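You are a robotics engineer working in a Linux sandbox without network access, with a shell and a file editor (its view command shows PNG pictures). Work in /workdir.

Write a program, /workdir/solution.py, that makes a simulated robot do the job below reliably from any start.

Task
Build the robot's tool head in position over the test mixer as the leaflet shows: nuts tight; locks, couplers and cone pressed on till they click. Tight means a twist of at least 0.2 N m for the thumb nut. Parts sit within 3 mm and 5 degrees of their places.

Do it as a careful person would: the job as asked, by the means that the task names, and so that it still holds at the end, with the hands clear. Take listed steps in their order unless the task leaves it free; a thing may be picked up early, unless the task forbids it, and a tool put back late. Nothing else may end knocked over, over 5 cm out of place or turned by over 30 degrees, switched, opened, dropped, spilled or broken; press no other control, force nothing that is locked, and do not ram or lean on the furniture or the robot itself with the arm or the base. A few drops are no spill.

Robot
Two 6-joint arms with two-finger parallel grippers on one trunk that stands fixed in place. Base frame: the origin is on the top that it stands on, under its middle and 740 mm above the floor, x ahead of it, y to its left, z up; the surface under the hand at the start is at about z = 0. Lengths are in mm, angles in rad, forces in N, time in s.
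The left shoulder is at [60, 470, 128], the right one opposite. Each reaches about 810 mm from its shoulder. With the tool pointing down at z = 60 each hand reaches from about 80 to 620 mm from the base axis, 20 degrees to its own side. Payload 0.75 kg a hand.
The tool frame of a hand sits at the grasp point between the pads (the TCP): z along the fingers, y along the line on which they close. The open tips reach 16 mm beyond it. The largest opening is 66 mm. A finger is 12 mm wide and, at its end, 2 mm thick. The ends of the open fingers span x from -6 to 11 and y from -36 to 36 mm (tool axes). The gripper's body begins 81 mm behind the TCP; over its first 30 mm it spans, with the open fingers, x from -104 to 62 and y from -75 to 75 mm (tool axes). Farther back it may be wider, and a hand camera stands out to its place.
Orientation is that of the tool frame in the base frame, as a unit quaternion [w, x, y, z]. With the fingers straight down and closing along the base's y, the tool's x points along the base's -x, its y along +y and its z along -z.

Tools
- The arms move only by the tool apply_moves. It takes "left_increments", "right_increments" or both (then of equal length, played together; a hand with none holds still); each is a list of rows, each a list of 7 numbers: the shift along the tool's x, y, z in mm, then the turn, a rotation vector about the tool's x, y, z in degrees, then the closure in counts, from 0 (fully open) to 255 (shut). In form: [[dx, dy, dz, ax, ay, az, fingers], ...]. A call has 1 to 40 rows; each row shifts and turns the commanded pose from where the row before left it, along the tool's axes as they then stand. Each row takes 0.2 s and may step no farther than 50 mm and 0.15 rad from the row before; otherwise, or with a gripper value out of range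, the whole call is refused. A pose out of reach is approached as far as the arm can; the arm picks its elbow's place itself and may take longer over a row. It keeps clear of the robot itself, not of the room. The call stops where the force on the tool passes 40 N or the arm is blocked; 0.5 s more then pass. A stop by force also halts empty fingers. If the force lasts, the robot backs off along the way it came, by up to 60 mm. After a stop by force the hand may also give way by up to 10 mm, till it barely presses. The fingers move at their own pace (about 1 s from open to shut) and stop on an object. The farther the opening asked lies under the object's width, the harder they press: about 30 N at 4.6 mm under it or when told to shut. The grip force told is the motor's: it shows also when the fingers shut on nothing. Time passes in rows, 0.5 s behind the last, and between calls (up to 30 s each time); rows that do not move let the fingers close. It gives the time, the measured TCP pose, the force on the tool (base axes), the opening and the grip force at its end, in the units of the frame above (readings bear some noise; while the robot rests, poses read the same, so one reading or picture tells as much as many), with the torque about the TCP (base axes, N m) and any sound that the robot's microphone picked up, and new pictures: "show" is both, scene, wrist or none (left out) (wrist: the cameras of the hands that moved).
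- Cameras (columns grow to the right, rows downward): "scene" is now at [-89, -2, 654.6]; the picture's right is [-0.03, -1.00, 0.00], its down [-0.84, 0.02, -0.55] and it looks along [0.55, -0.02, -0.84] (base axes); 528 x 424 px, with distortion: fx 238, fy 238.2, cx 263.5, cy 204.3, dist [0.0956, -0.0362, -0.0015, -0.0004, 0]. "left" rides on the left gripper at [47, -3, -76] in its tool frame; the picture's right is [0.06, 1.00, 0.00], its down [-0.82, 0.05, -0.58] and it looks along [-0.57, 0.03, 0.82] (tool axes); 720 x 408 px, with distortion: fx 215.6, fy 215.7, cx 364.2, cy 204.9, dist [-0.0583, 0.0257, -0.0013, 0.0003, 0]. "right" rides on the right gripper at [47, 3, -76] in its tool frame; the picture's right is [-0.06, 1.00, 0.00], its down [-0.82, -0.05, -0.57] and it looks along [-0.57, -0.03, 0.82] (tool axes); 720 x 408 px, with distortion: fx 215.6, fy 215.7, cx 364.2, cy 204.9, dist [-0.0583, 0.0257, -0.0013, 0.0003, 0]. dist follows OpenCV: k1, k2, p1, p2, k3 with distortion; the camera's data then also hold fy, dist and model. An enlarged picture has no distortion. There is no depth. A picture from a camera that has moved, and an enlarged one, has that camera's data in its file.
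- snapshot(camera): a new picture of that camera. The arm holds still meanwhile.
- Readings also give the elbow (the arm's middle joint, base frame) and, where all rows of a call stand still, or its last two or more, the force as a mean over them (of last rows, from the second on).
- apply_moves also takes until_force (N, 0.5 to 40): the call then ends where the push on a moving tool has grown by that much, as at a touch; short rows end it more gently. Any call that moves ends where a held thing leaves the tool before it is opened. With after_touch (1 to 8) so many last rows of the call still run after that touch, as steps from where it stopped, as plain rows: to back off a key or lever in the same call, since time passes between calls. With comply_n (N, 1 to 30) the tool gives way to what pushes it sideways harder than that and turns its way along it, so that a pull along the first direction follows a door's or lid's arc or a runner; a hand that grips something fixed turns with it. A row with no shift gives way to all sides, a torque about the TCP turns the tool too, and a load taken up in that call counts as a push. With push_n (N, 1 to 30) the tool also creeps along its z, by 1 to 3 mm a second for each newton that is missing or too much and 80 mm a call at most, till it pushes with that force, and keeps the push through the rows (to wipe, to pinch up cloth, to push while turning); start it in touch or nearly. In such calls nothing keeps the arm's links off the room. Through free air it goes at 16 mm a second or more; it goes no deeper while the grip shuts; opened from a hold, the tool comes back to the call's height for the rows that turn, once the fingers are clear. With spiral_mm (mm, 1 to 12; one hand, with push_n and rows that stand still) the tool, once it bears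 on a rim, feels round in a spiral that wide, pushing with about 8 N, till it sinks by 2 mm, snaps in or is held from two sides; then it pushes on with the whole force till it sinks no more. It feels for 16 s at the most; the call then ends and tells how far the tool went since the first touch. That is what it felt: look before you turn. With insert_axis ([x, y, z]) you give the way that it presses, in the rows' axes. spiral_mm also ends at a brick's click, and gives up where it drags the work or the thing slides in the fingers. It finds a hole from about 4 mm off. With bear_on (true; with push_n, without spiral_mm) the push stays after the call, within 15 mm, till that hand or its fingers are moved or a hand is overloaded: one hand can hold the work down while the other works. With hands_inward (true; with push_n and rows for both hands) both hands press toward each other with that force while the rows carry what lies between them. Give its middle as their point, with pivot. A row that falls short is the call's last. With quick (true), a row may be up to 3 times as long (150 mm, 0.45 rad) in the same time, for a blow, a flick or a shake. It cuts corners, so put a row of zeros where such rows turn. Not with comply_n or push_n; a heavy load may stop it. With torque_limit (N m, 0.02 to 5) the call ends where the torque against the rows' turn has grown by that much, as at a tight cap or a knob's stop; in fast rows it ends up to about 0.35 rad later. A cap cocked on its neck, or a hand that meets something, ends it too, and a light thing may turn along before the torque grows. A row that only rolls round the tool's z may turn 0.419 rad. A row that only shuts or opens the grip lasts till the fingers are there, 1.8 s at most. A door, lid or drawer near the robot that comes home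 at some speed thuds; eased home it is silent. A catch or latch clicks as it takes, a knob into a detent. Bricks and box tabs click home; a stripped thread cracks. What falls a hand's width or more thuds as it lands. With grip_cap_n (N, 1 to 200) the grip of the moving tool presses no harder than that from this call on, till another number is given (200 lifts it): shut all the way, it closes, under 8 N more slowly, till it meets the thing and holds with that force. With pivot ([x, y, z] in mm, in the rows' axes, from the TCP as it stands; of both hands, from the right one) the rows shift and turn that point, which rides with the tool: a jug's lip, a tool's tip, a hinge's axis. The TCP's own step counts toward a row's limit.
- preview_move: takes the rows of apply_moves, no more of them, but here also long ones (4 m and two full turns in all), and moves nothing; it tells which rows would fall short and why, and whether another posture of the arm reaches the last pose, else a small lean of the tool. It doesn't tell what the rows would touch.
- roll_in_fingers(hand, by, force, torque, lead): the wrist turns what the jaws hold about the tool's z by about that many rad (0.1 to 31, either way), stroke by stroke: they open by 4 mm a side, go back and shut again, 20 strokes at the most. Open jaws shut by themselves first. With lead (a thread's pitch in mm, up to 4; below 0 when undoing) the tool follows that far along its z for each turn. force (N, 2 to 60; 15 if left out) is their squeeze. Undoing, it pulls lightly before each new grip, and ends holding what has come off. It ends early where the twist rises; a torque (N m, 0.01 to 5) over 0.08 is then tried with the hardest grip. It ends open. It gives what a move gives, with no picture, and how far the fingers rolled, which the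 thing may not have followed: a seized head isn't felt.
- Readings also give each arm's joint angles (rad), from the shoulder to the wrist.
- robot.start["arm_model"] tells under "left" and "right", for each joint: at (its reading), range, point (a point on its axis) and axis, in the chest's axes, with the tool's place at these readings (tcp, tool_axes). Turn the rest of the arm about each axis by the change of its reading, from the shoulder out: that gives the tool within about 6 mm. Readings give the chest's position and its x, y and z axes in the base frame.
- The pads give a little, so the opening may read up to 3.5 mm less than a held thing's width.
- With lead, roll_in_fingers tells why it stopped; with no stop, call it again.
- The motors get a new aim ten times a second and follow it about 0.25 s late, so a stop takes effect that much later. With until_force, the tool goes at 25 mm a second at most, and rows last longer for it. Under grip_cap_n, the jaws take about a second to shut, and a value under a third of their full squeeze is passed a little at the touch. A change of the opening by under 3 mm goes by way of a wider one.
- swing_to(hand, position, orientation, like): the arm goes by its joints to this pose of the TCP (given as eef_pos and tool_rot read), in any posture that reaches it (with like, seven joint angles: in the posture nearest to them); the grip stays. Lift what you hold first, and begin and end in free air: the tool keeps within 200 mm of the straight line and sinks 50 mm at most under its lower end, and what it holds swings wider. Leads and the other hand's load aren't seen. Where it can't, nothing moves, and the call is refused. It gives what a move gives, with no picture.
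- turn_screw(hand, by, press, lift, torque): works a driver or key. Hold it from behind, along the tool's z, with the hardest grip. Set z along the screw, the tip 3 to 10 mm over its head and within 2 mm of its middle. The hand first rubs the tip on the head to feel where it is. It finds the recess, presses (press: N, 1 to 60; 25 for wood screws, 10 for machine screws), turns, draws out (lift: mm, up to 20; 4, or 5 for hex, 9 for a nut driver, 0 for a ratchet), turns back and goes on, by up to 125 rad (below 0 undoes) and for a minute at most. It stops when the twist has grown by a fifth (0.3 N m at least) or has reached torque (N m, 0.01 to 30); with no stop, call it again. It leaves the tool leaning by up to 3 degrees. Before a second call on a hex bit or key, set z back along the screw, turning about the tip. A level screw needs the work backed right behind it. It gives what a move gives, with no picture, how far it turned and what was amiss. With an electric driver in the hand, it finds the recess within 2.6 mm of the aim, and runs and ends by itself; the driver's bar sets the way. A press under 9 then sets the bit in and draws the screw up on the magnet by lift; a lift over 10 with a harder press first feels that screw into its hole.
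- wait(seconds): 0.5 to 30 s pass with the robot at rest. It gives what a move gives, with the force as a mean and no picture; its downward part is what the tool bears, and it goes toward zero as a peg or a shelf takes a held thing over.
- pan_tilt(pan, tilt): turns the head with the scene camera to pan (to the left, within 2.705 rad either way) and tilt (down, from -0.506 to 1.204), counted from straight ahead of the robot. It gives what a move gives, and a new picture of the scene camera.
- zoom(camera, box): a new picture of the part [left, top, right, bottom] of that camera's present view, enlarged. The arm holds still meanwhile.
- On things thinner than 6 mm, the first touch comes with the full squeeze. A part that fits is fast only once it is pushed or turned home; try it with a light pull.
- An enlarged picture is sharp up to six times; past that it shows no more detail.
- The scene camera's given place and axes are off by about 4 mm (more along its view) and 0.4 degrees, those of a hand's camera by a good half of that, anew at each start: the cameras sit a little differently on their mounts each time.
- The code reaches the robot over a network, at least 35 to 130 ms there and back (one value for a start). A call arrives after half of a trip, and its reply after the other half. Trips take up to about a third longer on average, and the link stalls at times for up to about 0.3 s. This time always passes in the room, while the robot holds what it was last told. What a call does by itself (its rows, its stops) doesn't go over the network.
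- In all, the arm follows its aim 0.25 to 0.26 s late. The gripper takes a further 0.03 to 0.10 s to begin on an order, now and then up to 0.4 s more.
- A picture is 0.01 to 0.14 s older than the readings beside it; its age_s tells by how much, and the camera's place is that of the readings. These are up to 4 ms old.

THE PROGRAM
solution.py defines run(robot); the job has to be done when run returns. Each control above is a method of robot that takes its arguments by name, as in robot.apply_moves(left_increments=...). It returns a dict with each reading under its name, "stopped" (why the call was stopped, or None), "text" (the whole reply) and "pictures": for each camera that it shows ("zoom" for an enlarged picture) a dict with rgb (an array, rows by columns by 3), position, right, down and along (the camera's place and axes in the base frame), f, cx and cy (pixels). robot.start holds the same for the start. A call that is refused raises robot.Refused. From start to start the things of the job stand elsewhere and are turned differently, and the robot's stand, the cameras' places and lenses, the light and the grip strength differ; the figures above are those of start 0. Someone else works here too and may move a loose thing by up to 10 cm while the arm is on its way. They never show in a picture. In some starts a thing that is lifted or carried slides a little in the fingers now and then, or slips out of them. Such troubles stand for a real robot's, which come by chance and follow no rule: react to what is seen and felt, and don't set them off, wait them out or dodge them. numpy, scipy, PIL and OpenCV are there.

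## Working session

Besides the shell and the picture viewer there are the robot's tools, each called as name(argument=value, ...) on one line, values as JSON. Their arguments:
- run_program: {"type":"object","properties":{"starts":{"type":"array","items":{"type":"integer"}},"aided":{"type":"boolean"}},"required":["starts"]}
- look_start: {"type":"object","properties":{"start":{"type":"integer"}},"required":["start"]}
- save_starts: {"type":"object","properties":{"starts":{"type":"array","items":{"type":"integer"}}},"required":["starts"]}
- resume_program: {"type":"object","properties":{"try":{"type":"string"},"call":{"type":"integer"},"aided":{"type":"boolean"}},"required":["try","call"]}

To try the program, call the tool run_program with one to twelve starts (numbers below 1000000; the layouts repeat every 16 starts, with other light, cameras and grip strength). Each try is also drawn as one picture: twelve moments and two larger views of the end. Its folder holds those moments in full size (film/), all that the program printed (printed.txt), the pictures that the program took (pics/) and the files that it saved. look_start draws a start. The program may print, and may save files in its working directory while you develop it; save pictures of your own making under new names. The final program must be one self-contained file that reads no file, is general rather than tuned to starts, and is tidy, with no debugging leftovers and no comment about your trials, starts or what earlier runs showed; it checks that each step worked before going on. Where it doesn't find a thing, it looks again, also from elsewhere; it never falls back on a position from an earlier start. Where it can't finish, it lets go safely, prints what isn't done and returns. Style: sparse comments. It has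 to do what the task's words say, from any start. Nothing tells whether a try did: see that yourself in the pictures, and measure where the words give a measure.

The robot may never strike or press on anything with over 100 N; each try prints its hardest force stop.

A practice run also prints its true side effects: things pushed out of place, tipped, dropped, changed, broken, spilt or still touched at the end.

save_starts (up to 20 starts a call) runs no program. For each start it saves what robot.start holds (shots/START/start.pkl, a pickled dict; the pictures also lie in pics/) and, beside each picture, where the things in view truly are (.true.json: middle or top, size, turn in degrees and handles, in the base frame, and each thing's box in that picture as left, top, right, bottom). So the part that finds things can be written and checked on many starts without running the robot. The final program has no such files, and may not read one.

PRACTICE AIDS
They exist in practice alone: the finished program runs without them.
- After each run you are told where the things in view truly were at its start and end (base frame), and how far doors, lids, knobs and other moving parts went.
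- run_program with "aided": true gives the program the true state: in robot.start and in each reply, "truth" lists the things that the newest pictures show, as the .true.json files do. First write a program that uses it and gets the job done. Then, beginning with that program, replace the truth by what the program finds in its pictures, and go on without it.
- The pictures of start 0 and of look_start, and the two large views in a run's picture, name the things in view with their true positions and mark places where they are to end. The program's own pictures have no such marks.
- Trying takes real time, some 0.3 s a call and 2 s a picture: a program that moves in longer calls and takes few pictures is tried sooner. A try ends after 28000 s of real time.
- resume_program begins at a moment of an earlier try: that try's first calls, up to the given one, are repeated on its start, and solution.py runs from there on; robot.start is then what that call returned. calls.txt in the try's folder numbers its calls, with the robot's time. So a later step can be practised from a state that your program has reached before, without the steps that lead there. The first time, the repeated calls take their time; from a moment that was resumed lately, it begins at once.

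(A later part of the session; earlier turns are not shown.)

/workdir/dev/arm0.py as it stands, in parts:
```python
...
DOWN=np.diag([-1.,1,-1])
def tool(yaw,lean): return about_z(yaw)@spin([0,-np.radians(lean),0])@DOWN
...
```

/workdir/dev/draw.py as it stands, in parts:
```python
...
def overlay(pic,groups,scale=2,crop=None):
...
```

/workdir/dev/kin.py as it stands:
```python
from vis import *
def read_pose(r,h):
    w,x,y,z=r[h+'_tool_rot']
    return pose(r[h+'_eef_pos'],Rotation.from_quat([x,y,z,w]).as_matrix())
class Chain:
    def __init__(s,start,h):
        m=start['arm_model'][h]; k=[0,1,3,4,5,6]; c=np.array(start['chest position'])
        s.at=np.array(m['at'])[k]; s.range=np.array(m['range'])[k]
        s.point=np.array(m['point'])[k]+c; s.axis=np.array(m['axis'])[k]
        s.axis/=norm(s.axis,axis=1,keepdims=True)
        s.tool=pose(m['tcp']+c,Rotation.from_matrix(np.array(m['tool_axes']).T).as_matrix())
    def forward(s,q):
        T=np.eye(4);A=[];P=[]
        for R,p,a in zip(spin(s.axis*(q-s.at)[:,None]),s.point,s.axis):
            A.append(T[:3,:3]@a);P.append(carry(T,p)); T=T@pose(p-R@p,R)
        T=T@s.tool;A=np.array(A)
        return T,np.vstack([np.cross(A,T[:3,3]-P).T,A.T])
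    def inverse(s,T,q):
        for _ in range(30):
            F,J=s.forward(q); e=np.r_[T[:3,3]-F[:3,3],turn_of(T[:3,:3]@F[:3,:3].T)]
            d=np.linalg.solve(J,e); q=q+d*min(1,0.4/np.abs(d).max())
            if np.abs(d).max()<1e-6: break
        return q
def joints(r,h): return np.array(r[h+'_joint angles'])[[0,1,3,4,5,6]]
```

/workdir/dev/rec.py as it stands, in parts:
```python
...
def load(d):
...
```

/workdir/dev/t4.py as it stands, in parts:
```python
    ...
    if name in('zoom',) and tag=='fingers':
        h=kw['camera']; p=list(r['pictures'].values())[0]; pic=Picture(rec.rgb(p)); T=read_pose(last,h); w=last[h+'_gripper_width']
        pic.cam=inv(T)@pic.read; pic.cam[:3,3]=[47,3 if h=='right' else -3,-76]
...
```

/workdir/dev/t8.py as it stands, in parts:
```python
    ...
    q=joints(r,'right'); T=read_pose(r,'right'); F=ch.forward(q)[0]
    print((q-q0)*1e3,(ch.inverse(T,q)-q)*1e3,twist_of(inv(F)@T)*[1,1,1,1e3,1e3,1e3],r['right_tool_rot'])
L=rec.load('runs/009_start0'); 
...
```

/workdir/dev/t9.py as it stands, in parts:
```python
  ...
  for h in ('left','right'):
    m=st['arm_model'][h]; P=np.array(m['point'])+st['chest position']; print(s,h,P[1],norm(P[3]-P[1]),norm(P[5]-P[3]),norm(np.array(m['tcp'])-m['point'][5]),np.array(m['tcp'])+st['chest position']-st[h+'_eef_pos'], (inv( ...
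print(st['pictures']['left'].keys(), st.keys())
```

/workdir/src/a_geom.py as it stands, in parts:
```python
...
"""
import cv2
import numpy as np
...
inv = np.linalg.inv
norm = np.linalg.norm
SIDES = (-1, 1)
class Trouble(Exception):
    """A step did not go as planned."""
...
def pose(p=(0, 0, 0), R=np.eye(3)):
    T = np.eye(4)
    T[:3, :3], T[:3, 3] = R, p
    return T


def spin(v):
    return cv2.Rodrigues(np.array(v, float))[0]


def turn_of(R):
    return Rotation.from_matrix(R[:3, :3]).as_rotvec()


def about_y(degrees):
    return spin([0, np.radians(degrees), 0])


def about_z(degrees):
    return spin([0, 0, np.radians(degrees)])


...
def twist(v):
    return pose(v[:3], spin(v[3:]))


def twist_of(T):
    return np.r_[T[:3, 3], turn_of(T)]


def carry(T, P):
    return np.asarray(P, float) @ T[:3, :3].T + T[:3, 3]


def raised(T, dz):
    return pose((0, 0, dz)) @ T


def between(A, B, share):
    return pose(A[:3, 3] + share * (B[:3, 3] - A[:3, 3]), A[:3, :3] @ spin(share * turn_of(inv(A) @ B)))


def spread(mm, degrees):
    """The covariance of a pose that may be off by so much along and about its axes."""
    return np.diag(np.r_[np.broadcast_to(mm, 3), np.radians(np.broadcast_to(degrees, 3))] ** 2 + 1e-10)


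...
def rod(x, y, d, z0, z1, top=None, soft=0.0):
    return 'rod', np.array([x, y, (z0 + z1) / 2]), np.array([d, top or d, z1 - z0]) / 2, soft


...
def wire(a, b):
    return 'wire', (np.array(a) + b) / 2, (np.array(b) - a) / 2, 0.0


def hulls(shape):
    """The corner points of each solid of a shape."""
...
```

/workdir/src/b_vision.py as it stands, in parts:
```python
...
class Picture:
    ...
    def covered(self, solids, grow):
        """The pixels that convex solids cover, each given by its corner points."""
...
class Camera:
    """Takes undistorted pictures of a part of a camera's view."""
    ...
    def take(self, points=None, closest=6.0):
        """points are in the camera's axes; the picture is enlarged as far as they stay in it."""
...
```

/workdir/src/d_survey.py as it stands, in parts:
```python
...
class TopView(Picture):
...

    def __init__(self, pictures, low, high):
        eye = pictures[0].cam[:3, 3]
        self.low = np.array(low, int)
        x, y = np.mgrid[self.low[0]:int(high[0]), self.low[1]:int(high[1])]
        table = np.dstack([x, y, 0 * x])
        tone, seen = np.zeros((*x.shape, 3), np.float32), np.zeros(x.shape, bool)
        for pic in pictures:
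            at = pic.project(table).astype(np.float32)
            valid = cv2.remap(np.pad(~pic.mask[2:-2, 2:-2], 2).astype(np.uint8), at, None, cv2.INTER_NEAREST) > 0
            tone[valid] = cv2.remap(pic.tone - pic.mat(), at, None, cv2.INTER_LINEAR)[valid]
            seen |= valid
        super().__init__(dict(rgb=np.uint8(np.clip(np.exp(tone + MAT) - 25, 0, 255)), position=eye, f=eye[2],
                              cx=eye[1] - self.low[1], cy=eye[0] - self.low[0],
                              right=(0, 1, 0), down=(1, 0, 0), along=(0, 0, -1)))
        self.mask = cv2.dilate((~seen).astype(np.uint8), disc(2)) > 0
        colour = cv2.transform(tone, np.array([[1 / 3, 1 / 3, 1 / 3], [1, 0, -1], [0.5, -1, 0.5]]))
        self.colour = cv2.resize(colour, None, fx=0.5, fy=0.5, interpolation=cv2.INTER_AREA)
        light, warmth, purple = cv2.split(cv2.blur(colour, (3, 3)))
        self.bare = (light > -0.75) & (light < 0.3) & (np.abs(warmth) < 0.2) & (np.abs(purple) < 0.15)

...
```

View /workdir/dev/m.png

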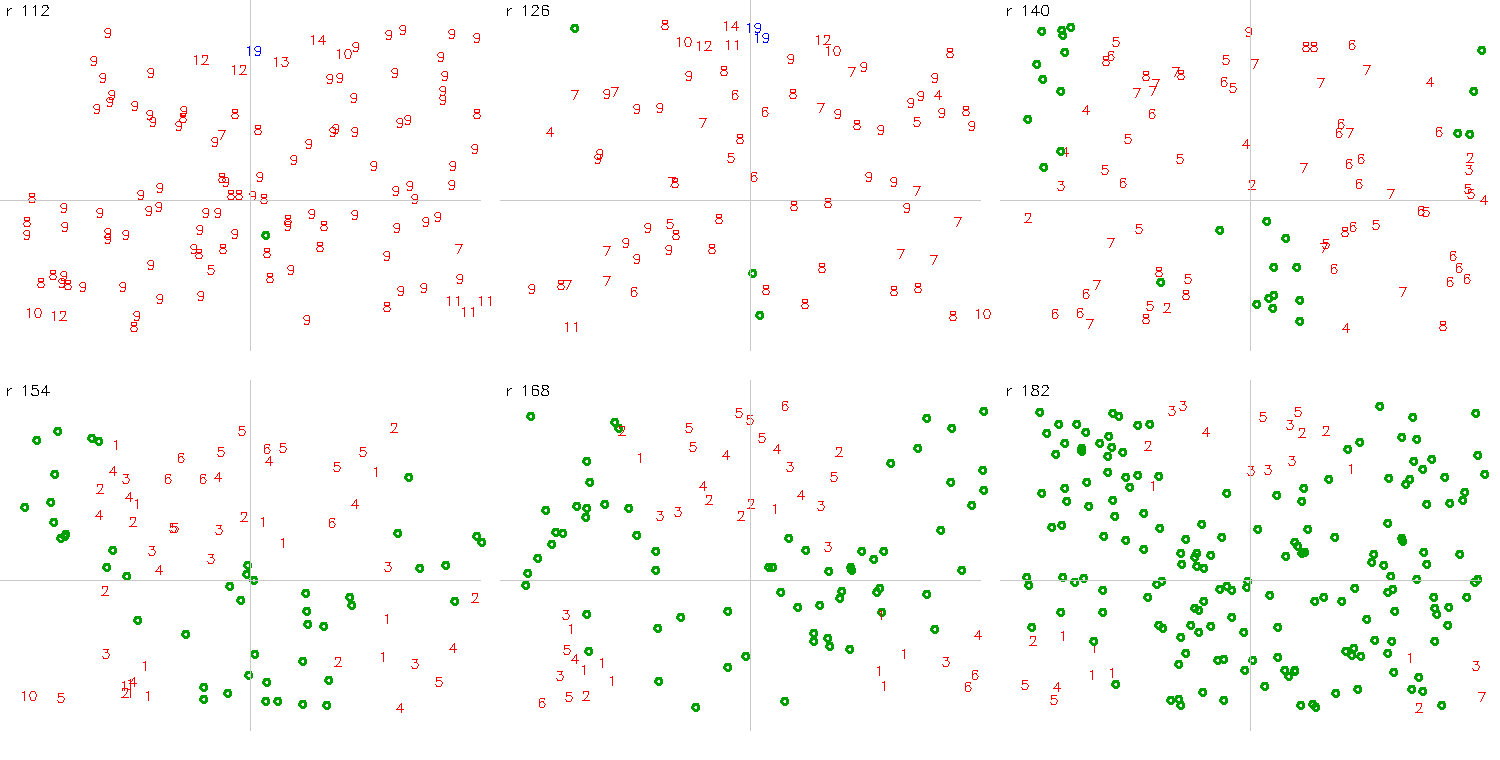

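```bash
cd /workdir; python3 - <<'E'
import pickle,re,numpy as np,cv2
D=pickle.load(open('/workdir/runs/013_start4/prev.pkl','rb'))
im=np.full((900,1500,3),255,np.uint8)
for r,az,rel,lean,P,t in D:
    m=re.search(r'\(row (\d+): ([^;]*);',t)
    z=P[int(m.group(1))-1][2,3] if m else 0
    out=-np.cos(np.radians(rel))*lean
    k=0 if out>10 else 1 if out>-10 else None
    if k is None: continue
    x,y=r*np.cos(np.radians(az)),r*np.sin(np.radians(az))
    col=(0,160,0) if not m else (0,0,255)
    cv2.putText(im,f'{abs(rel)/10:.0f}'+('' if not m else f':{z/10:.0f}'),(int(130+k*750+x*2.9),int(700-y*3.2)),0,0.42,col,1)
for k in (0,1):
    for r in (100,120,140,160): cv2.ellipse(im,(130+k*750,700),(int(r*2.9),int(r*3.2)),0,0,360,(200,200,200))
cv2.imwrite('/workdir/dev/m.png',im)
E
```

```text
(no output)
```

View /workdir/dev/m.png

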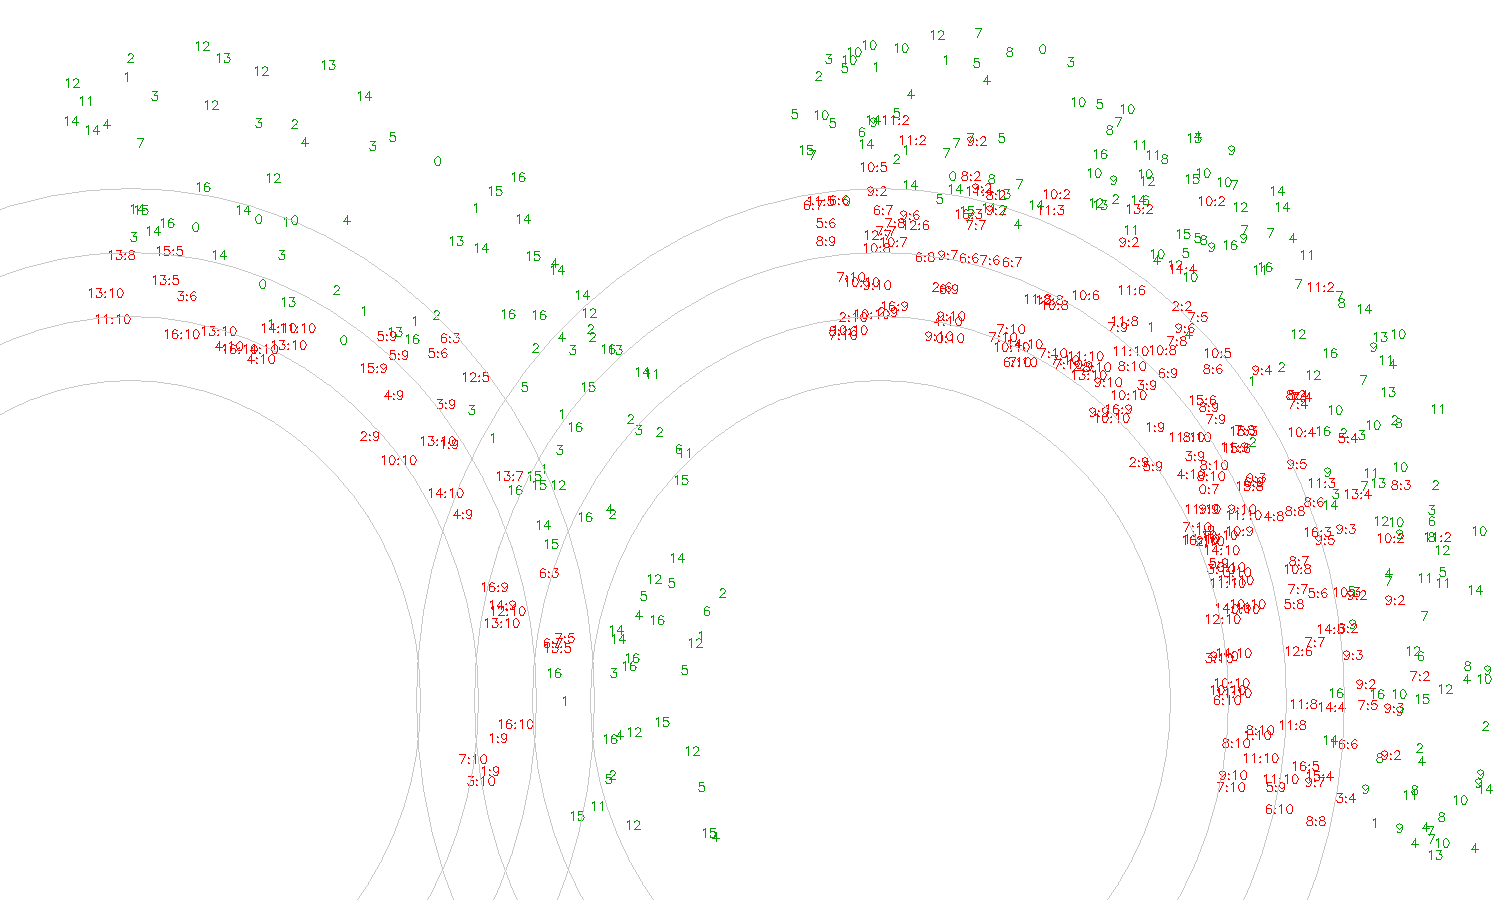

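```bash
cd /workdir; python3 - <<'E'
import pickle,re,numpy as np,cv2
D=pickle.load(open('/workdir/runs/013_start4/prev.pkl','rb'))
for r,az,rel,lean,P,t in sorted(D,key=lambda d:d[0]):
    m=re.search(r'\(row (\d+): ([^;]*);',t)
    out=-np.cos(np.radians(rel))*lean
    if r<136 and (not m or 'another' in t or out>20):
        print(f'r{r:.0f} az{az:.0f} rel{rel:.0f} lean{lean:.0f}', 'OK' if not m else (int(P[int(m.group(1))-1][2,3]), t[t.index('short by'):][:80]))
print(D[0][5])
E
```

```text
r113 az75 rel-38 lean-26 (98, 'short by 5.0 mm and 0.0 rad; no clear posture reaches the last pose from here)')
r113 az84 rel159 lean42 (98, 'short by 6.0 mm and 0.0 rad; no clear posture reaches the last pose from here; i')
r116 az69 rel38 lean-33 (98, 'short by 8.0 mm and 0.0 rad; no clear posture reaches the last pose from here)')
r120 az66 rel133 lean37 (98, 'short by 6.0 mm and 0.0 rad; no clear posture reaches the last pose from here)')
r120 az32 rel136 lean31 (98, 'short by 5.0 mm and 0.0 rad; no clear posture reaches the last pose from here)')
r123 az69 rel141 lean42 (98, 'short by 5.0 mm and 0.0 rad; no clear posture reaches the last pose from here; i')
r124 az-6 rel11 lean-22 (88, 'short by 10.0 mm and 0.0 rad; another posture of the arm reaches the last pose)')
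r125 az68 rel8 lean-10 OK
r125 az16 rel159 lean22 (88, 'short by 5.0 mm and 0.0 rad; another posture of the arm reaches the last pose)')
r126 az13 rel140 lean38 (88, 'short by 11.0 mm and 0.0 rad; no clear posture reaches the last pose from here; ')
r128 az47 rel36 lean-28 (88, 'short by 12.0 mm and 0.0 rad; no clear posture reaches the last pose from here; ')
r132 az37 rel8 lean-25 (88, 'short by 7.0 mm and 0.0 rad; another posture of the arm reaches the last pose)')
r133 az57 rel-1 lean-20 OK
r133 az67 rel-129 lean44 OK
r136 az71 rel4 lean-31 OK
right hand would fall short: row 17, 18, 19, 20, 21, 22 (row 17: the arm would meet the robot's body; short by 11.0 mm and 0.0 rad; no clear posture reaches the last pose from here; it does with the tool turned by [-0.367, 0.367, 0.0] rad about the base axes)
```

```bash
cd /workdir; cat > solution.py <<'E'
import numpy as np, sys, re, pickle
sys.path.insert(0,'/workdir/dev')
from arm0 import *
def run(robot):
    robot.swing_to(hand='left',position=[270,560,290],orientation=[0,0,1,0])
    robot.swing_to(hand='right',position=[300,-330,200],orientation=[0,0,1,0])
    out=[]
    def probe(az,rel,lean,z,g):
        u=np.array([np.cos(np.radians(az)),np.sin(np.radians(az))]); S=np.array([60,-470])
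        cur=pose([300,-330,200],DOWN); rows=[]; yaw=az+rel; far=S+280*u
        rs=np.arange(168,97,-2)
        P=[pose([*far,200],tool(az,0)),pose([*far,200],tool(az+rel/2,0)),pose([*far,200],tool(yaw,lean)),pose([*far,z],tool(yaw,lean))]+[pose([*(S+r*u),z],tool(yaw,lean)) for r in rs]
        for T in P:
            e=twist_of(inv(cur)@T); rows.append([*e[:3],*np.degrees(e[3:]),g]); cur=T
        t=robot.preview_move(right_increments=rows)['text']
        m=re.search(r'\(row (\d+): ([^;]*);',t)
        out.append((az,rel,lean,z,g,(rs[int(m.group(1))-5]+2 if int(m.group(1))>4 else 999) if m else 0,t))
    for g in (100,255,0):
        robot.apply_moves(right_increments=[[0]*6+[g]]*6)
        for az in (-15,0,15,30,45,60,75,90):
            for rel,lean in ((0,0),(0,-15),(0,-30),(160,20),(160,40),(160,60),(90,0)) if g==100 else ((0,-30),):
                probe(az,rel,lean,17,g)
        if g==100:
            for az in (0,45,90):
                for z in (30,45,60,75,85,95,105,115): probe(az,0,-30,z,g); probe(az,160,60,z,g)
    pickle.dump(out,open('prev.pkl','wb'))
E
```

```text
(no output)
```

run_program(starts=[13])

```text
start 13: the program ran to its end; ended at 16 s after 125 calls; force stops 0; side effects: none; picture: runs/014_start13/film.png
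truly, at the start (base frame, mm): setting vial middle [198.0, -12.0, 31.0], turned -87.0 degrees; carrier plate middle [331.0, 116.0, 43.0], turned -90.0 degrees; gripper finger middle [265.0, -285.0, 35.0], turned -90.0 degrees; gripper finger middle [265.0, -340.0, 35.0], turned -90.0 degrees; gripper body middle [185.0, 176.0, 17.0], turned -122.0 degrees; finger sensor middle [325.0, -285.0, 23.0], turned -90.0 degrees; spacer sleeve middle [366.0, 255.0, 10.0], turned -72.0 degrees; finger sensor middle [325.0, -340.0, 23.0], turned -90.0 degrees; spacer sleeve middle [437.0, 226.0, 10.0], turned -59.0 degrees; flange bar middle [496.0, 114.0, 10.0], turned -103.0 degrees; air coupler middle [265.0, -405.0, 26.0], turned -90.0 degrees; thumb nut middle [179.0, -478.0, 7.0], turned -84.0 degrees; dock lock middle [484.0, -274.0, 9.0], turned -94.0 degrees; air coupler middle [325.0, -405.0, 26.0], turned -90.0 degrees; thumb nut middle [202.0, -383.0, 7.0], turned -65.0 degrees; dock lock middle [393.0, -369.0, 9.0], turned -63.0 degrees
truly, at the end (base frame, mm): setting vial middle [198.0, -12.0, 31.0], turned -87.0 degrees; carrier plate middle [331.0, 116.0, 43.0], turned -90.0 degrees; gripper finger middle [265.0, -285.0, 35.0], turned -90.0 degrees; gripper finger middle [265.0, -340.0, 35.0], turned -90.0 degrees; gripper body middle [185.0, 176.0, 17.0], turned -122.0 degrees; finger sensor middle [325.0, -285.0, 23.0], turned -90.0 degrees; spacer sleeve middle [366.0, 255.0, 10.0], turned -72.0 degrees; finger sensor middle [325.0, -340.0, 23.0], turned -90.0 degrees; spacer sleeve middle [437.0, 226.0, 10.0], turned -59.0 degrees; flange bar middle [496.0, 114.0, 10.0], turned -103.0 degrees; air coupler middle [265.0, -405.0, 26.0], turned -90.0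 degrees; thumb nut middle [179.0, -478.0, 7.0], turned -84.0 degrees; dock lock middle [484.0, -274.0, 9.0], turned -94.0 degrees; air coupler middle [325.0, -405.0, 26.0], turned -90.0 degrees; thumb nut middle [202.0, -383.0, 7.0], turned -65.0 degrees; dock lock middle [393.0, -369.0, 9.0], turned -63.0 degrees
```

```bash
cd /workdir; python3 - <<'E'
import pickle,collections
D=pickle.load(open('/workdir/runs/014_start13/prev.pkl','rb'))
T=collections.defaultdict(dict)
for az,rel,lean,z,g,r,t in D: T[(g,rel,lean,z)][az]=int(r)
for k in sorted(T): print(k,T[k])
E
```

```text
(0, 0, -30, 17) {-15: 116, 0: 114, 15: 116, 30: 114, 45: 114, 60: 114, 75: 110, 90: 112}
(100, 0, -30, 17) {-15: 120, 0: 116, 15: 118, 30: 118, 45: 120, 60: 116, 75: 110, 90: 114}
(100, 0, -30, 30) {0: 120, 45: 124, 90: 118}
(100, 0, -30, 45) {0: 126, 45: 130, 90: 124}
(100, 0, -30, 60) {0: 126, 45: 130, 90: 126}
(100, 0, -30, 75) {0: 126, 45: 130, 90: 126}
(100, 0, -30, 85) {0: 126, 45: 130, 90: 126}
(100, 0, -30, 95) {0: 126, 45: 126, 90: 126}
(100, 0, -30, 105) {0: 0, 45: 0, 90: 114}
(100, 0, -30, 115) {0: 0, 45: 0, 90: 0}
(100, 0, -15, 17) {-15: 126, 0: 124, 15: 126, 30: 126, 45: 126, 60: 124, 75: 118, 90: 122}
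(100, 0, 0, 17) {-15: 142, 0: 138, 15: 140, 30: 140, 45: 140, 60: 142, 75: 150, 90: 160}
(100, 90, 0, 17) {-15: 162, 0: 158, 15: 160, 30: 162, 45: 162, 60: 158, 75: 170, 90: 156}
(100, 160, 20, 17) {-15: 134, 0: 132, 15: 126, 30: 128, 45: 132, 60: 132, 75: 128, 90: 120}
(100, 160, 40, 17) {-15: 126, 0: 122, 15: 114, 30: 120, 45: 124, 60: 122, 75: 118, 90: 108}
(100, 160, 60, 17) {-15: 999, 0: 999, 15: 999, 30: 999, 45: 999, 60: 999, 75: 999, 90: 999}
(100, 160, 60, 30) {0: 999, 45: 999, 90: 999}
(100, 160, 60, 45) {0: 999, 45: 999, 90: 999}
(100, 160, 60, 60) {0: 999, 45: 999, 90: 999}
(100, 160, 60, 75) {0: 999, 45: 999, 90: 999}
(100, 160, 60, 85) {0: 999, 45: 999, 90: 999}
(100, 160, 60, 95) {0: 999, 45: 999, 90: 999}
(100, 160, 60, 105) {0: 999, 45: 999, 90: 999}
(100, 160, 60, 115) {0: 999, 45: 999, 90: 999}
(255, 0, -30, 17) {-15: 120, 0: 114, 15: 118, 30: 122, 45: 120, 60: 116, 75: 108, 90: 114}
```

```bash
cd /workdir; python3 - <<'E'
import sys,re; sys.path.insert(0,'dev')
import rec
seen=set()
for d in ('runs/008_start0','runs/008_start16','runs/006_start0','runs/009_start0'):
    for n,kw,r in rec.load(d):
        t=r.get('text') or ''
        if n in('apply_moves','swing_to','wait'):
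            ls=[l for l in t.split('\n') if not re.match(r'(left|right)_|clock|chest|head|picture',l)]
            k=re.sub(r'[-\d.]+','#',' '.join(ls))[:200]
            if k not in seen: seen.add(k); print(n,repr(r['stopped']),'|',' / '.join(ls)[:420])
E
```

```text
swing_to None | 
apply_moves None | right joints allow a turn about the tool's z of: [3.142, -2.793]
apply_moves None | right hand out of reach, approached as far as the arm can: row 22 (row 22: joint 6 at its end (1 is at the shoulder); short by 2.0 mm and 0.07 rad) / right joints allow a turn about the tool's z of: [6.109, 0.0]
apply_moves None | right hand out of reach, approached as far as the arm can: row 1 (row 1: joint 3, 6 at its end (1 is at the shoulder); short by 2.0 mm and 0.105 rad) / right joints allow a turn about the tool's z of: [6.109, 0.0]
apply_moves None | right hand out of reach, approached as far as the arm can: row 1 (row 1: the arm is stretched; short by 6.0 mm and 0.017 rad) / right joints allow a turn about the tool's z of: [5.934, -0.175]
apply_moves None | left joints allow a turn about the tool's z of: [2.793, -3.142]
apply_moves 'stopped in row 22 (left hand): the force on the tool passed its limit at 48 N (the readings are from after the stop) (hand on the other arm); the commanded pose is now the measured one' | left joints allow a turn about the tool's z of: [3.84, -2.094] / stops so far: 1, the hardest at 48 N / stopped in row 22 (left hand): the force on the tool passed its limit at 48 N (the readings are from after the stop) (hand on the other arm); the commanded pose is now the measured one
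apply_moves None | left joints allow a turn about the tool's z of: [3.84, -2.094] / stops so far: 1, the hardest at 48 N
apply_moves 'stopped in row 3 (left hand): the arm was blocked (hand on the other arm); the commanded pose is now the measured one' | left joints allow a turn about the tool's z of: [5.236, -0.698] / stops so far: 3, the hardest at 48 N / stopped in row 3 (left hand): the arm was blocked (hand on the other arm); the commanded pose is now the measured one
apply_moves 'stopped in row 11 (left hand): the force on the tool passed its limit at 40 N (the readings are from after the stop) (hand on the other arm); the commanded pose is now the measured one' | left hand out of reach, approached as far as the arm can: row 11 (row 11: the arm would meet the other arm; short by 3.0 mm and 0.087 rad) / left joints allow a turn about the tool's z of: [2.967, -2.967] / stops so far: 2, the hardest at 48 N / stopped in row 11 (left hand): the force on the tool passed its limit at 40 N (the readings are from after the stop) (hand on the other arm); the commanded pose is now the me
apply_moves 'stopped in row 12 (right hand): the force on the tool passed its limit at 40 N (the readings are from after the stop) (hand on the other arm); the commanded pose is now the measured one' | left joints allow a turn about the tool's z of: [4.014, -1.92] / stops so far: 3, the hardest at 48 N / stopped in row 12 (right hand): the force on the tool passed its limit at 40 N (the readings are from after the stop) (hand on the other arm); the commanded pose is now the measured one
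apply_moves None | left hand out of reach, approached as far as the arm can: row 13 (row 13: the arm is stretched; short by 21.0 mm and 0.105 rad) / left joints allow a turn about the tool's z of: [2.269, -3.665] / stops so far: 3, the hardest at 48 N
apply_moves None | left hand out of reach, approached as far as the arm can: row 1 (row 1: joint 5 at its end (1 is at the shoulder); short by 8.0 mm and 0.0 rad) / left joints allow a turn about the tool's z of: [2.269, -3.665] / stops so far: 3, the hardest at 48 NTraceback (most recent call last):
  File "<stdin>", line 5, in <module>
  File "/workdir/dev/rec.py", line 22, in load
    with open(d+'/log.pkl','rb') as f:
         ~~~~^^^^^^^^^^^^^^^^^^^
FileNotFoundError: [Errno 2] No such file or directory: 'runs/006_start0/log.pkl'
```

```bash
cd /workdir; cat > src/e_arm.py <<'E'
from d_survey import *  #dev


# ---------------------------------------------------------------- arms

UPPER_ARM, FOREARM, HAND = 305.9, 300.0, 199.8
JOINT_LOW = np.array([-2.2, -1.7, 0.42, -1.4, 0.3, -2.95])
JOINT_HIGH = np.array([2.2, 1.18, 2.95, 1.4, 2.12, 2.95])
WIDEST = 66.0
DOWN = np.diag([-1.0, 1.0, -1.0])

# Sections of a finger (z; x from, to; y from, to beyond its tip's inner face) and of the rest of the hand.
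FINGER_SECTIONS = (16, -1, 9.5, 0, 2), (-14, -12, 15.5, 3, 15.5), (-50, -31, 28, 4, 27), (-81, -31, 30, 4, 27)
HAND_BLOCKS = ((-22, 33, 75, -105, -81), (42, 62, 10, -100, -77), (-122, -22, 40, -150, -103),
               (-35, 45, 50, -235, -105))


def upright(yaw, lean):
    """The tool's axes when it points down and then leans toward yaw, its camera trailing."""
    return about_z(yaw) @ about_y(-lean) @ DOWN


def loft(a, b, step):
    """Points on the skin of the solid between two sections."""
    a, b = np.array(a, float), np.array(b, float)
    spans = abs(a[0] - b[0]), max(a[2] - a[1], b[2] - b[1]), max(a[4] - a[3], b[4] - b[3])
    grid = np.stack(np.meshgrid(*(np.linspace(0, 1, int(s / step) + 2) for s in spans)), -1).reshape(-1, 3)
    t, u, v = grid[(grid % 1 == 0).any(1)].T
    z, x0, x1, y0, y1 = (a + np.outer(t, b - a)).T
    return np.c_[x0 + u * (x1 - x0), y0 + v * (y1 - y0), z]


def skin(shape, step=10):
    boxes = [(c - h, c + h) for kind, c, h, _ in shape if kind in ('block', 'rod')]
    return np.vstack([loft((a[2], a[0], b[0], a[1], b[1]), (b[2], a[0], b[0], a[1], b[1]), step) for a, b in boxes])


FINGER_PIECES = [loft(a, b, step) for a, b, step in zip(FINGER_SECTIONS, FINGER_SECTIONS[1:], (4, 7, 9))]
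HAND_POINTS = np.vstack([loft((z0, x0, x1, -y, y), (z1, x0, x1, -y, y), 9 if z1 > -100 else 20)
                         for x0, x1, y, z0, z1 in HAND_BLOCKS])


def fingers(opening):
    return [(P + [0, opening / 2, 0]) * [1, s, 1] for s in SIDES for P in FINGER_PIECES]


def finger_edges(opening):
    edges = []
    for s in SIDES:
        front, back = np.array([[9.2, s * opening / 2, 16], [-0.7, s * opening / 2, 16]])
        outer = front + [0, s * 1.63, 0]
        edges += [wire(front, back), wire(outer, outer + [5.68, s * 13.73, -30]),
                  wire(back, back + [-10.77, s * 2.97, -30])]
    return edges


class Lost(Trouble):
    """The held part has left the fingers."""


class Arm:
    """Moves a hand to true poses.

    error holds what lies between the readings and the truth: joint offsets, sag, the base's and the camera's
    seat, and a rest that holds only near the present posture. The joints trail their command by between
    trail_low and trail_high, depending on which way they last went.
    """

    ERROR = np.r_[[0.03] * 6, 1e-5, 3e-5, 5e-5, 5e-5, 7, 7, 4, 0.003, 0.003, [0.8] * 3, [0.005] * 3,
                  [0.5] * 3, [0.003] * 3]

    def __init__(self, robot, side):
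        self.robot, self.side = robot, side
        sign = 1 if side == 'left' else -1
        self.shoulder = np.array([60.0, sign * 470, 128])
        self.rest = pose((270, sign * 560, 290), DOWN)
        self.camera = Camera(robot, side)
        self.error, self.cov = np.zeros(len(self.ERROR)), np.diag(self.ERROR ** 2)
        self.error[6:8] = -1.5e-5, -4e-5
        self.trail_low = np.array([-2.5, -40, -16, -2.5, -2.5, -1.5]) / 1000
        self.trail_high = np.array([2.5, -4, -1, 2.5, 3.0, 2.5]) / 1000
        self.q, self.counts, self.load, self.held, self.adrift = None, 0, None, None, True
        self.note(robot.start)
        self.command = self.read
        self.mount = inv(self.read) @ Picture(robot.start['pictures'][side]).cam
        self.mount[:3, 3] = 47, -3 * sign, -76

    def links(self, q):
        """The frames of the six joints, the last one moved out to the TCP."""
        frames, T = [], pose(self.shoulder)
        for angle, axis, length in zip(q, (2, 1, 1, 2, 1, 2), (0, 0, UPPER_ARM, FOREARM, 0, HAND)):
            T = T @ pose((0, 0, length), spin(np.eye(3)[axis] * angle))
            frames.append(T)
        return frames

    def joints(self, T):
        wrist = T[:3, 3] - HAND * T[:3, 2] - self.shoulder
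        bend = np.arccos(np.clip((wrist @ wrist - UPPER_ARM ** 2 - FOREARM ** 2) / (2 * UPPER_ARM * FOREARM), -1, 1))
        turn = np.arctan2(wrist[1], wrist[0])
        dip = np.arctan2(norm(wrist[:2]), wrist[2]) - np.arctan2(FOREARM * np.sin(bend), UPPER_ARM + FOREARM * np.cos(bend))
        M = (spin([0, 0, turn]) @ spin([0, dip + bend, 0])).T @ T[:3, :3]
        return np.array([turn, dip, bend, np.arctan2(M[1, 2], M[0, 2]), np.arccos(np.clip(M[2, 2], -1, 1)),
                         np.arctan2(M[2, 1], -M[2, 0])])

    def bent(self, q, error):
        frames = self.links(q)
        weight = carry(frames[5], (0, 0, -90))
        levers = [np.cross(F[:3, axis], weight - F[:3, 3])[2] for F, axis in zip(frames[1:5], (1, 1, 2, 1))]
        return error[:6] + np.r_[0, error[6:10] * levers, 0]

    def ends(self, error):
        base = pose(self.shoulder) @ twist(np.r_[error[10:15], 0]) @ pose(-self.shoulder)
        return base, twist(error[15:21] + error[21:])

    def truly(self, error):
        base, tip = self.ends(error)
        return base @ self.links(self.q + self.bent(self.q, error))[5] @ tip

    def readings_for(self, T):
        base, tip = self.ends(self.error)
        q = self.joints(inv(base) @ T @ inv(tip))
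        return q - self.bent(q, self.error)

    def slack(self, T):
        """How far the nearest joint would be from its limit."""
        base, tip = self.ends(self.error)
        q = self.joints(inv(base) @ T @ inv(tip))
        if q[2] < 0.05:
            return -1.0
        q = q - self.error[:6]
        return min((q - JOINT_LOW).min(), (JOINT_HIGH - q).min())

    def note(self, reply):
        w, x, y, z = reply[self.side + '_tool_rot']
        self.read = pose(reply[self.side + '_eef_pos'], Rotation.from_quat([x, y, z, w]).as_matrix())
        self.opening = reply[self.side + '_gripper_width']
        self.reply, q = reply, self.joints(self.read)
        if self.q is not None:
            keep = np.r_[np.ones(21), np.full(6, 0.95 * np.exp(-norm(q - self.q) / 0.6))]
            self.error = self.error * keep
            self.cov = self.cov * np.outer(keep, keep) + np.diag((1 - keep ** 2) * self.ERROR ** 2)
        self.q = q
        self.tool = self.truly(self.error)

    @property
    def part(self):
        return self.tool @ self.held

    def swing(self, T):
        x, y, z, w = Rotation.from_matrix(T[:3, :3]).as_quat()
        self.note(self.robot.swing_to(hand=self.side, position=T[:3, 3].tolist(), orientation=[w, x, y, z]))
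        self.command, self.adrift = T, False

    def took(self, reply):
        """Notes a reply, and tells whether the call went as it was asked."""
        self.note(reply)
        stopped, short = reply['stopped'], 'out of reach' in reply['text']
        if stopped or short:
            self.command, self.adrift = self.read, True
        DEV.reply(self, reply)  #dev
        if self.load and (self.opening < self.load.kind.width - 8 or stopped and 'left the' in stopped):
            raise Lost(f'the {self.load.kind.name} slipped from the fingers')
        return not (stopped or short)

    def send(self, commands, **how):
        rows = []
        for T in commands:
            step = twist_of(inv(self.command) @ T)
            rows.append([*step[:3].tolist(), *np.degrees(step[3:]).tolist(), self.counts])
            self.command = T
        return self.took(self.robot.apply_moves(**{self.side + '_increments': rows}, **how))

    def go(self, *goals, step=24.0, touching=False, **how):
        """Goes straight from one pose to the next, and tells whether it got through without a stop."""
        q, last = self.q, self.tool
        lead, commands, command = self.joints(self.command) - q, [], self.command
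        for goal in goals:
            if self.slack(goal) < -0.08:
                raise Trouble(f'a pose is beyond the {self.side} arm')
            n = int(max(norm(goal[:3, 3] - last[:3, 3]) / step, norm(turn_of(inv(last) @ goal)) / 0.1)) + 1
            for i in range(n):
                ahead = self.readings_for(between(last, goal, (i + 1) / n))
                lead, q = np.clip(lead + 15 * (ahead - q), self.trail_low, self.trail_high), ahead
                aim = self.links(q + lead)[5]
                gap = twist_of(inv(command) @ aim)
                parts = int(max(norm(gap[:3]) / 48, norm(gap[3:]) / 0.145)) + 1
                commands += [between(command, aim, (k + 1) / parts) for k in range(parts)]
                command = aim
            last = goal
        commands.append(command)
        for i in range(0, len(commands), 40):
            if not self.send(commands[i:i + 40], **how):
                return False
        if not touching:
            self.learn_trail(lead, q + lead - self.q)
        DEV.went(self, goals[-1], lead, q)  #dev
        return True

    def learn_trail(self, lead, seen):
        miss = np.clip(seen - lead, -0.015, 0.015)
        share = (lead - self.trail_low) / (self.trail_high - self.trail_low)
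        heavy = np.array([0, 1, 1, 0, 0, 0])
        self.trail_high = self.trail_high + miss * np.where(heavy, 0.5 * (share > 0.9), 0.25)
        self.trail_low = self.trail_low + miss * np.where(heavy, 0.7 * (share < 0.1), 0.25)
        self.trail_low = np.minimum(self.trail_low, self.trail_high - 0.003)

    def move(self, *goals, **how):
        if not self.go(*goals, **how):
            raise Trouble(f'the {self.side} arm was held up: {self.reply["stopped"] or "out of reach"}')

    def miss(self, goal, point):
        return carry(self.tool, point) - carry(goal, point)

    def settle(self, goal, point, within, tries=5):
        """Comes down to the pose, till the given point of the tool is that near its place sideways."""
        for attempt in range(tries):
            miss = self.miss(goal, point)
            if norm(miss[:2]) < within * (1 + 0.15 * attempt) and abs(miss[2]) < 1.5:
                return
            self.move(*([raised(goal, 4)] if miss[2] < 3 else []), goal, step=8)

    def open_to(self, opening):
        counts = int(round(255 * (1 - np.clip(opening, 0, WIDEST) / WIDEST)))
        if counts != self.counts:
            self.counts = counts
            self.send([self.command])

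    def points(self, T, opening, load=None):
        """Points on the hand, on the underside of the forearm and on a load, with the tool at T."""
        elbow, wrist = (F[:3, 3] for F in self.links(self.joints(T))[2:4])
        forearm = np.linspace(elbow, wrist, 20)[:, None] + [(i, j, -35) for i in (-20, 0, 20) for j in (-20, 0, 20)]
        own = np.vstack([*fingers(opening), HAND_POINTS, *([] if load is None else [load])])
        return np.vstack([carry(T, own), forearm.reshape(-1, 3)])

    def picture(self, points=None, closest=6.0):
        cam = self.tool @ self.mount
        pic = self.camera.take(None if points is None else carry(inv(cam), points), closest)
        pic.cam = cam
        pic.mask = pic.covered([carry(self.tool, P[P[:, 2] > -62]) for P in fingers(self.opening)], 0.012 * pic.f)
        return pic

    def find_fingers(self):
        """Measures where the camera sits from where it sees the fingertips."""
        edges = finger_edges(self.opening)
        pic = self.camera.take(carry(inv(self.mount), [(5, s * (self.opening / 2 + 18), 10) for s in SIDES]))
        pic.cam = self.mount
        fit = Fit(pic, [(edges, np.eye(4))], [], np.eye(4), spread(3, 0), search=7)
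        DEV.fit('fingers', pic, fit, [(edges, np.eye(4))], [])  #dev
        if fit.score > 0.6:
            self.mount = inv(fit.move) @ self.mount
        return fit.score > 0.6

    def observe(self, pic, things, others, loose=None, least=0.45, **how):
        """Lays things on a picture of this hand's camera, and corrects the arm's model and a loose thing by it."""
        frame = pose(things[0].middle)
        pic.cam = cam = self.tool @ self.mount

        def seeming(error):
            return inv(frame) @ self.tool @ inv(self.truly(error)) @ frame

        A = np.array([twist_of(seeming(self.error + d)) / d.sum() for d in np.diag(self.ERROR / 100)]).T
        own = loose.cov if loose else np.zeros((6, 6))
        prior = A @ self.cov @ A.T + own
        fit = Fit(pic, [t.placed for t in things], others, frame, prior, **how)
        DEV.fit(things[0].kind.name, pic, fit, [t.placed for t in things], others)  #dev
        if fit.score < least or fit.x @ inv(prior) @ fit.x > 80:
            return False
        gain, own_gain = self.cov @ A.T @ inv(prior), own @ inv(prior)
        error, shift = self.error, np.zeros(6)
        for _ in range(3):
            rest = twist_of(twist(fit.x) @ inv(seeming(error) @ twist(shift)))
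            error, shift = error + gain @ rest, shift + own_gain @ rest
        self.error, self.cov = error, self.cov - gain @ (prior - fit.cov) @ gain.T
        self.tool = self.truly(error)
        pic.cam = self.tool @ self.mount
        if loose:
            loose.T = frame @ twist(shift) @ inv(frame) @ loose.T
            loose.cov = own - 0.8 * own_gain @ (prior - fit.cov) @ own_gain.T
        return True
E
sed -i 's/pic.cam = cam = self.tool @ self.mount/pic.cam = self.tool @ self.mount/' src/e_arm.py
cat > src/f_plan.py <<'E'
from e_arm import *  #dev


# ---------------------------------------------------------------- planning

ROOM_LOW, ROOM_HIGH = np.array([-200, -800]), np.array([900, 800])
MARGINS = 2, 5, 9, 15
TIGHT, TRAVEL = 0, 3
LEANS = 0, 10, 20, 30, 40, -15, -30
PAD = np.array([3.0, 0, 12])
ROBOT_PARTS = [rod(0, 0, 100, 0, 30), rod(0, 0, 64, 0, 700),
               *(part for s in SIDES for part in (rod(60, s * 470, 200, 0, 85), rod(60, s * 470, 144, 0, 180)))]


class Room:
    """Height maps of all that stands on the table, widened by each of the margins."""

    def __init__(self, strangers, solids):
        self.maps = []
        solids = sorted([*solids, *hulls(ROBOT_PARTS)], key=lambda P: P[:, 2].max())
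        for margin, unknown in zip(MARGINS, strangers):
            heights = np.zeros(unknown.shape, np.float32)
            for P in solids:
                hull = cv2.convexHull((P[:, :2] - ROOM_LOW)[:, ::-1].round().astype(np.int32))
                cv2.fillConvexPoly(heights, hull, P[:, 2].max())
                cv2.polylines(heights, [hull], True, P[:, 2].max(), 2 * margin)
            self.maps.append(np.maximum(heights, unknown))

    def under(self, level, P):
        x, y = np.clip((P[:, :2] - ROOM_LOW).round().astype(int), 0, ROOM_HIGH - ROOM_LOW - 1).T
        return self.maps[level][x, y]

    def lift(self, P):
        """How far the points have to be raised to pass safely over everything."""
        return max(0.0, (self.under(TRAVEL, P) + MARGINS[TRAVEL] - P[:, 2]).max())

    def roominess(self, P):
        """How many of the margins the points keep; the lowest of them may come close to what is below."""
        rise = 0.25 * (P[:, 2] - P[:, 2].min())
        for level, margin in enumerate(MARGINS):
            if (self.under(level, P) + np.minimum(margin, rise) - 0.5 > P[:, 2]).any():
                return level
        return len(MARGINS)


def turns(kind):
    return [pose(R=about_z(a)) for a in np.arange(0, 360, 360 / kind.ways if kind.ways else 15)]


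def grips(kind):
    """Poses of the tool in a part's axes, with their leans."""
    pad = PAD * [0.2, 1, 1] if kind.fastens == 'thread' else PAD
    for lean in LEANS:
        for yaw in ((0,), (90, -90), (90,))[kind.ways]:
            G = pose(R=upright(yaw, lean)) @ pose(-pad)
            yield raised(G, kind.tips - carry(G, FINGER_PIECES[0])[:, 2].min()), lean


def opening_for(kind):
    return min(WIDEST, kind.width + 11)


def from_base(arm, P):
    """How far the points are from where the robot stops short of its own base."""
    low = P[P[:, 2] < 90]
    return (norm(low[:, :2] - arm.shoulder[:2], axis=1) - 116 + 0.5 * np.maximum(25 - low[:, 2], 0)).min(initial=99)


def above(arm, T, height):
    """The pose from which the hand comes down to T; it slants in where the arm's base is near."""
    out = T[:3, 3] - arm.shoulder
    slope = 0.5 * np.clip((175 - norm(out[:2])) / 25, 0, 1) * (T[2, 3] < 60)
    return pose(np.r_[slope * min(height, 60) * out[:2] / norm(out[:2]), height]) @ T


def pose_cost(arm, room, T, opening, load, rise):
    """How awkward a pose is to come down to and to leave, or infinity."""
    slack = arm.slack(T)
    if slack < 0.03:
        return np.inf
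    P = arm.points(T, opening)
    roomy, base = room.roominess(P), from_base(arm, P)
    if not roomy or base < -3:
        return np.inf
    top = above(arm, T, max(rise, room.lift(arm.points(T, opening, load)) if base > 25 else 80))
    slack = min(slack, arm.slack(top) + 0.03)
    if slack < 0.03 or base <= 25 and not room.roominess(arm.points(above(arm, T, 30), opening)):
        return np.inf
    return ((0, 4, 1.5, 0.5, 0)[roomy] + 10 * max(0, 0.2 - slack) + max(0, 20 - base) / 3
            + 0.25 * abs(arm.joints(T)[5]))


def best_pose(arm, room, kind, T, G, rise, banned=()):
    """The cost and pose of the best way to hold a part with grip G where it stands at T."""
    load = carry(inv(G), skin(kind.shape))
    options = [T @ turn @ G for turn in turns(kind)]
    costs = [pose_cost(arm, room, P, opening_for(kind), load, rise)
             + sum(4 for B in banned if norm(turn_of(inv(B) @ P)) < 0.4 and norm(B[:3, 3] - P[:3, 3]) < 30)
             for P in options]
    return min(costs), options[int(np.argmin(costs))]


def route(arm, room, goal):
    """Poses that lead the hand and its load over everything to the goal."""
    start = arm.tool
    load = carry(arm.held, skin(arm.load.kind.shape)) if arm.load else None
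    qa, qb = arm.joints(start), arm.joints(goal)
    n = int(max(norm(goal[:3, 3] - start[:3, 3]) / 20, np.abs(qb - qa).max() / 0.085)) + 2
    shares = np.linspace(0, 1, n)
    best = None
    for bow in (0, -50, 50, -110, 110, -180):
        poses = []
        for s in shares:
            p = start[:3, 3] + s * (goal[:3, 3] - start[:3, 3])
            out = (p - arm.shoulder) * [1, 1, 0]
            poses.append(pose(p + bow * np.sin(np.pi * s) * out / norm(out), arm.links(qa + s * (qb - qa))[5][:3, :3]))
        z = np.array([T[2, 3] for T in poses])
        need = z + [room.lift(arm.points(T, arm.opening, load)) for T in poses]
        need = np.array([need[max(0, i - 1):i + 2].max() if 0 < i < n - 1 else need[i] for i in range(n)])
        need = np.minimum(np.maximum.accumulate(need), np.maximum.accumulate(need[::-1])[::-1])
        poses = [raised(T, dz) for T, dz in zip(poses, need - z)]
        near = min(norm(T[:2, 3] - arm.shoulder[:2]) for T in poses[1:])
        cost = need.max() + 0.2 * abs(bow) + 3 * max(0, 170 - near)
        if min(arm.slack(T) for T in poses) > -0.06 and (best is None or cost < best[0]):
            best = cost, poses
        if best and best[0] < max(need[0], need[-1]) + 20 + 0.2 * abs(bow):
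            break
    if best is None:
        raise Trouble(f'the {arm.side} arm finds no free way')
    return best[1] + [goal]
E
cat > dev/devtools.py <<'E'
"""Development-only logging for the program."""
import os, time, re, numpy as np, cv2, draw
class Dev:
    def __init__(s): s.n=0; s.f=None; s.robot=None; s.t0=time.time(); s.c0=time.process_time()
    def log(s,*a):
        if s.robot is None: return
        if s.f is None: s.f=open('dev.txt','w'); os.makedirs('fits',exist_ok=True)
        with np.printoptions(precision=1,suppress=True,linewidth=220):
            print(f'[{s.robot.n}]',*[f'{x:.2f}' if isinstance(x,float) else x for x in a],file=s.f,flush=True)
    def say(s,*a): s.log('##',*a)
    def reply(s,arm,r):
        ls=[l for l in r['text'].split('\n') if l and not re.match(r'(left|right)_|clock|chest|head|picture|(left|right) joints allow|stops so far',l)]
        if ls: s.log('  REPLY',' / '.join(ls)[:500])
    def went(s,arm,goal,lead,q):
        from a_geom import turn_of,inv
        s.log('  went',arm.side[0],goal[:3,3],'miss',arm.miss(goal,(3,0,12)),np.degrees(turn_of(arm.tool@inv(goal))),'dq',(arm.q-q)*1e3,'lead',lead*1e3,'F',np.array(arm.reply[arm.side+'_wrist_force']),'w',arm.opening)
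    def fit(s,name,pic,fit,things,others):
        if s.robot is None: return
        s.n+=1; k=[1,1,1,57.3,57.3,57.3]
        s.log(f'  fit#{s.n}',name,fit.score,fit.count,'x',fit.x*k,'sd',np.sqrt(np.abs(np.diag(fit.cov)))*k)
        im=draw.overlay(pic,[([(sh,fit.move@T) for sh,T in things],others)],1)
        cv2.imwrite(f'fits/{s.n:03d}.jpg',im[...,::-1],[1,80])
        import pickle
        pickle.dump(dict(name=name,call=s.robot.n,cam=pic.cam,f=pic.f,c=pic.c,mask=np.packbits(pic.mask) if pic.mask.size<4e5 else None,things=things,others=others,move=fit.move,frame=fit.frame,prior=np.linalg.inv(fit.stiffness),score=fit.score,cov=fit.cov),open(f'fits/{s.n:03d}.pkl','wb'))
DEV=Dev()
E
sed -i 's/^import cv2$/from devtools import DEV  #dev\nimport cv2/' src/a_geom.py
cat > dev/build.py <<'E'
"""python3 dev/build.py [final]: joins src/*.py into solution.py"""
import glob,sys,re
final='final' in sys.argv
out=[]
for f in sorted(glob.glob('/workdir/src/[a-z]_*.py')):
    for l in open(f).read().rstrip('\n').split('\n'):
        if re.match(r'from [a-z]_\w+ import \*',l): continue
        if l.endswith('#dev') and final: continue
        if l.startswith('from devtools'): out.append("import sys; sys.path.insert(0,'/workdir/dev')")
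        out.append(l)
s=re.sub(r'\n{4,}','\n\n\n','\n'.join(out))+'\n'
for a in sys.argv[1:]:
    if '=' in a: s+=a+'\n'
open('/workdir/solution.py','w').write(s); compile(s,'solution.py','exec'); print(len(s.split('\n')),'lines')
E
```

```text
(no output)
```

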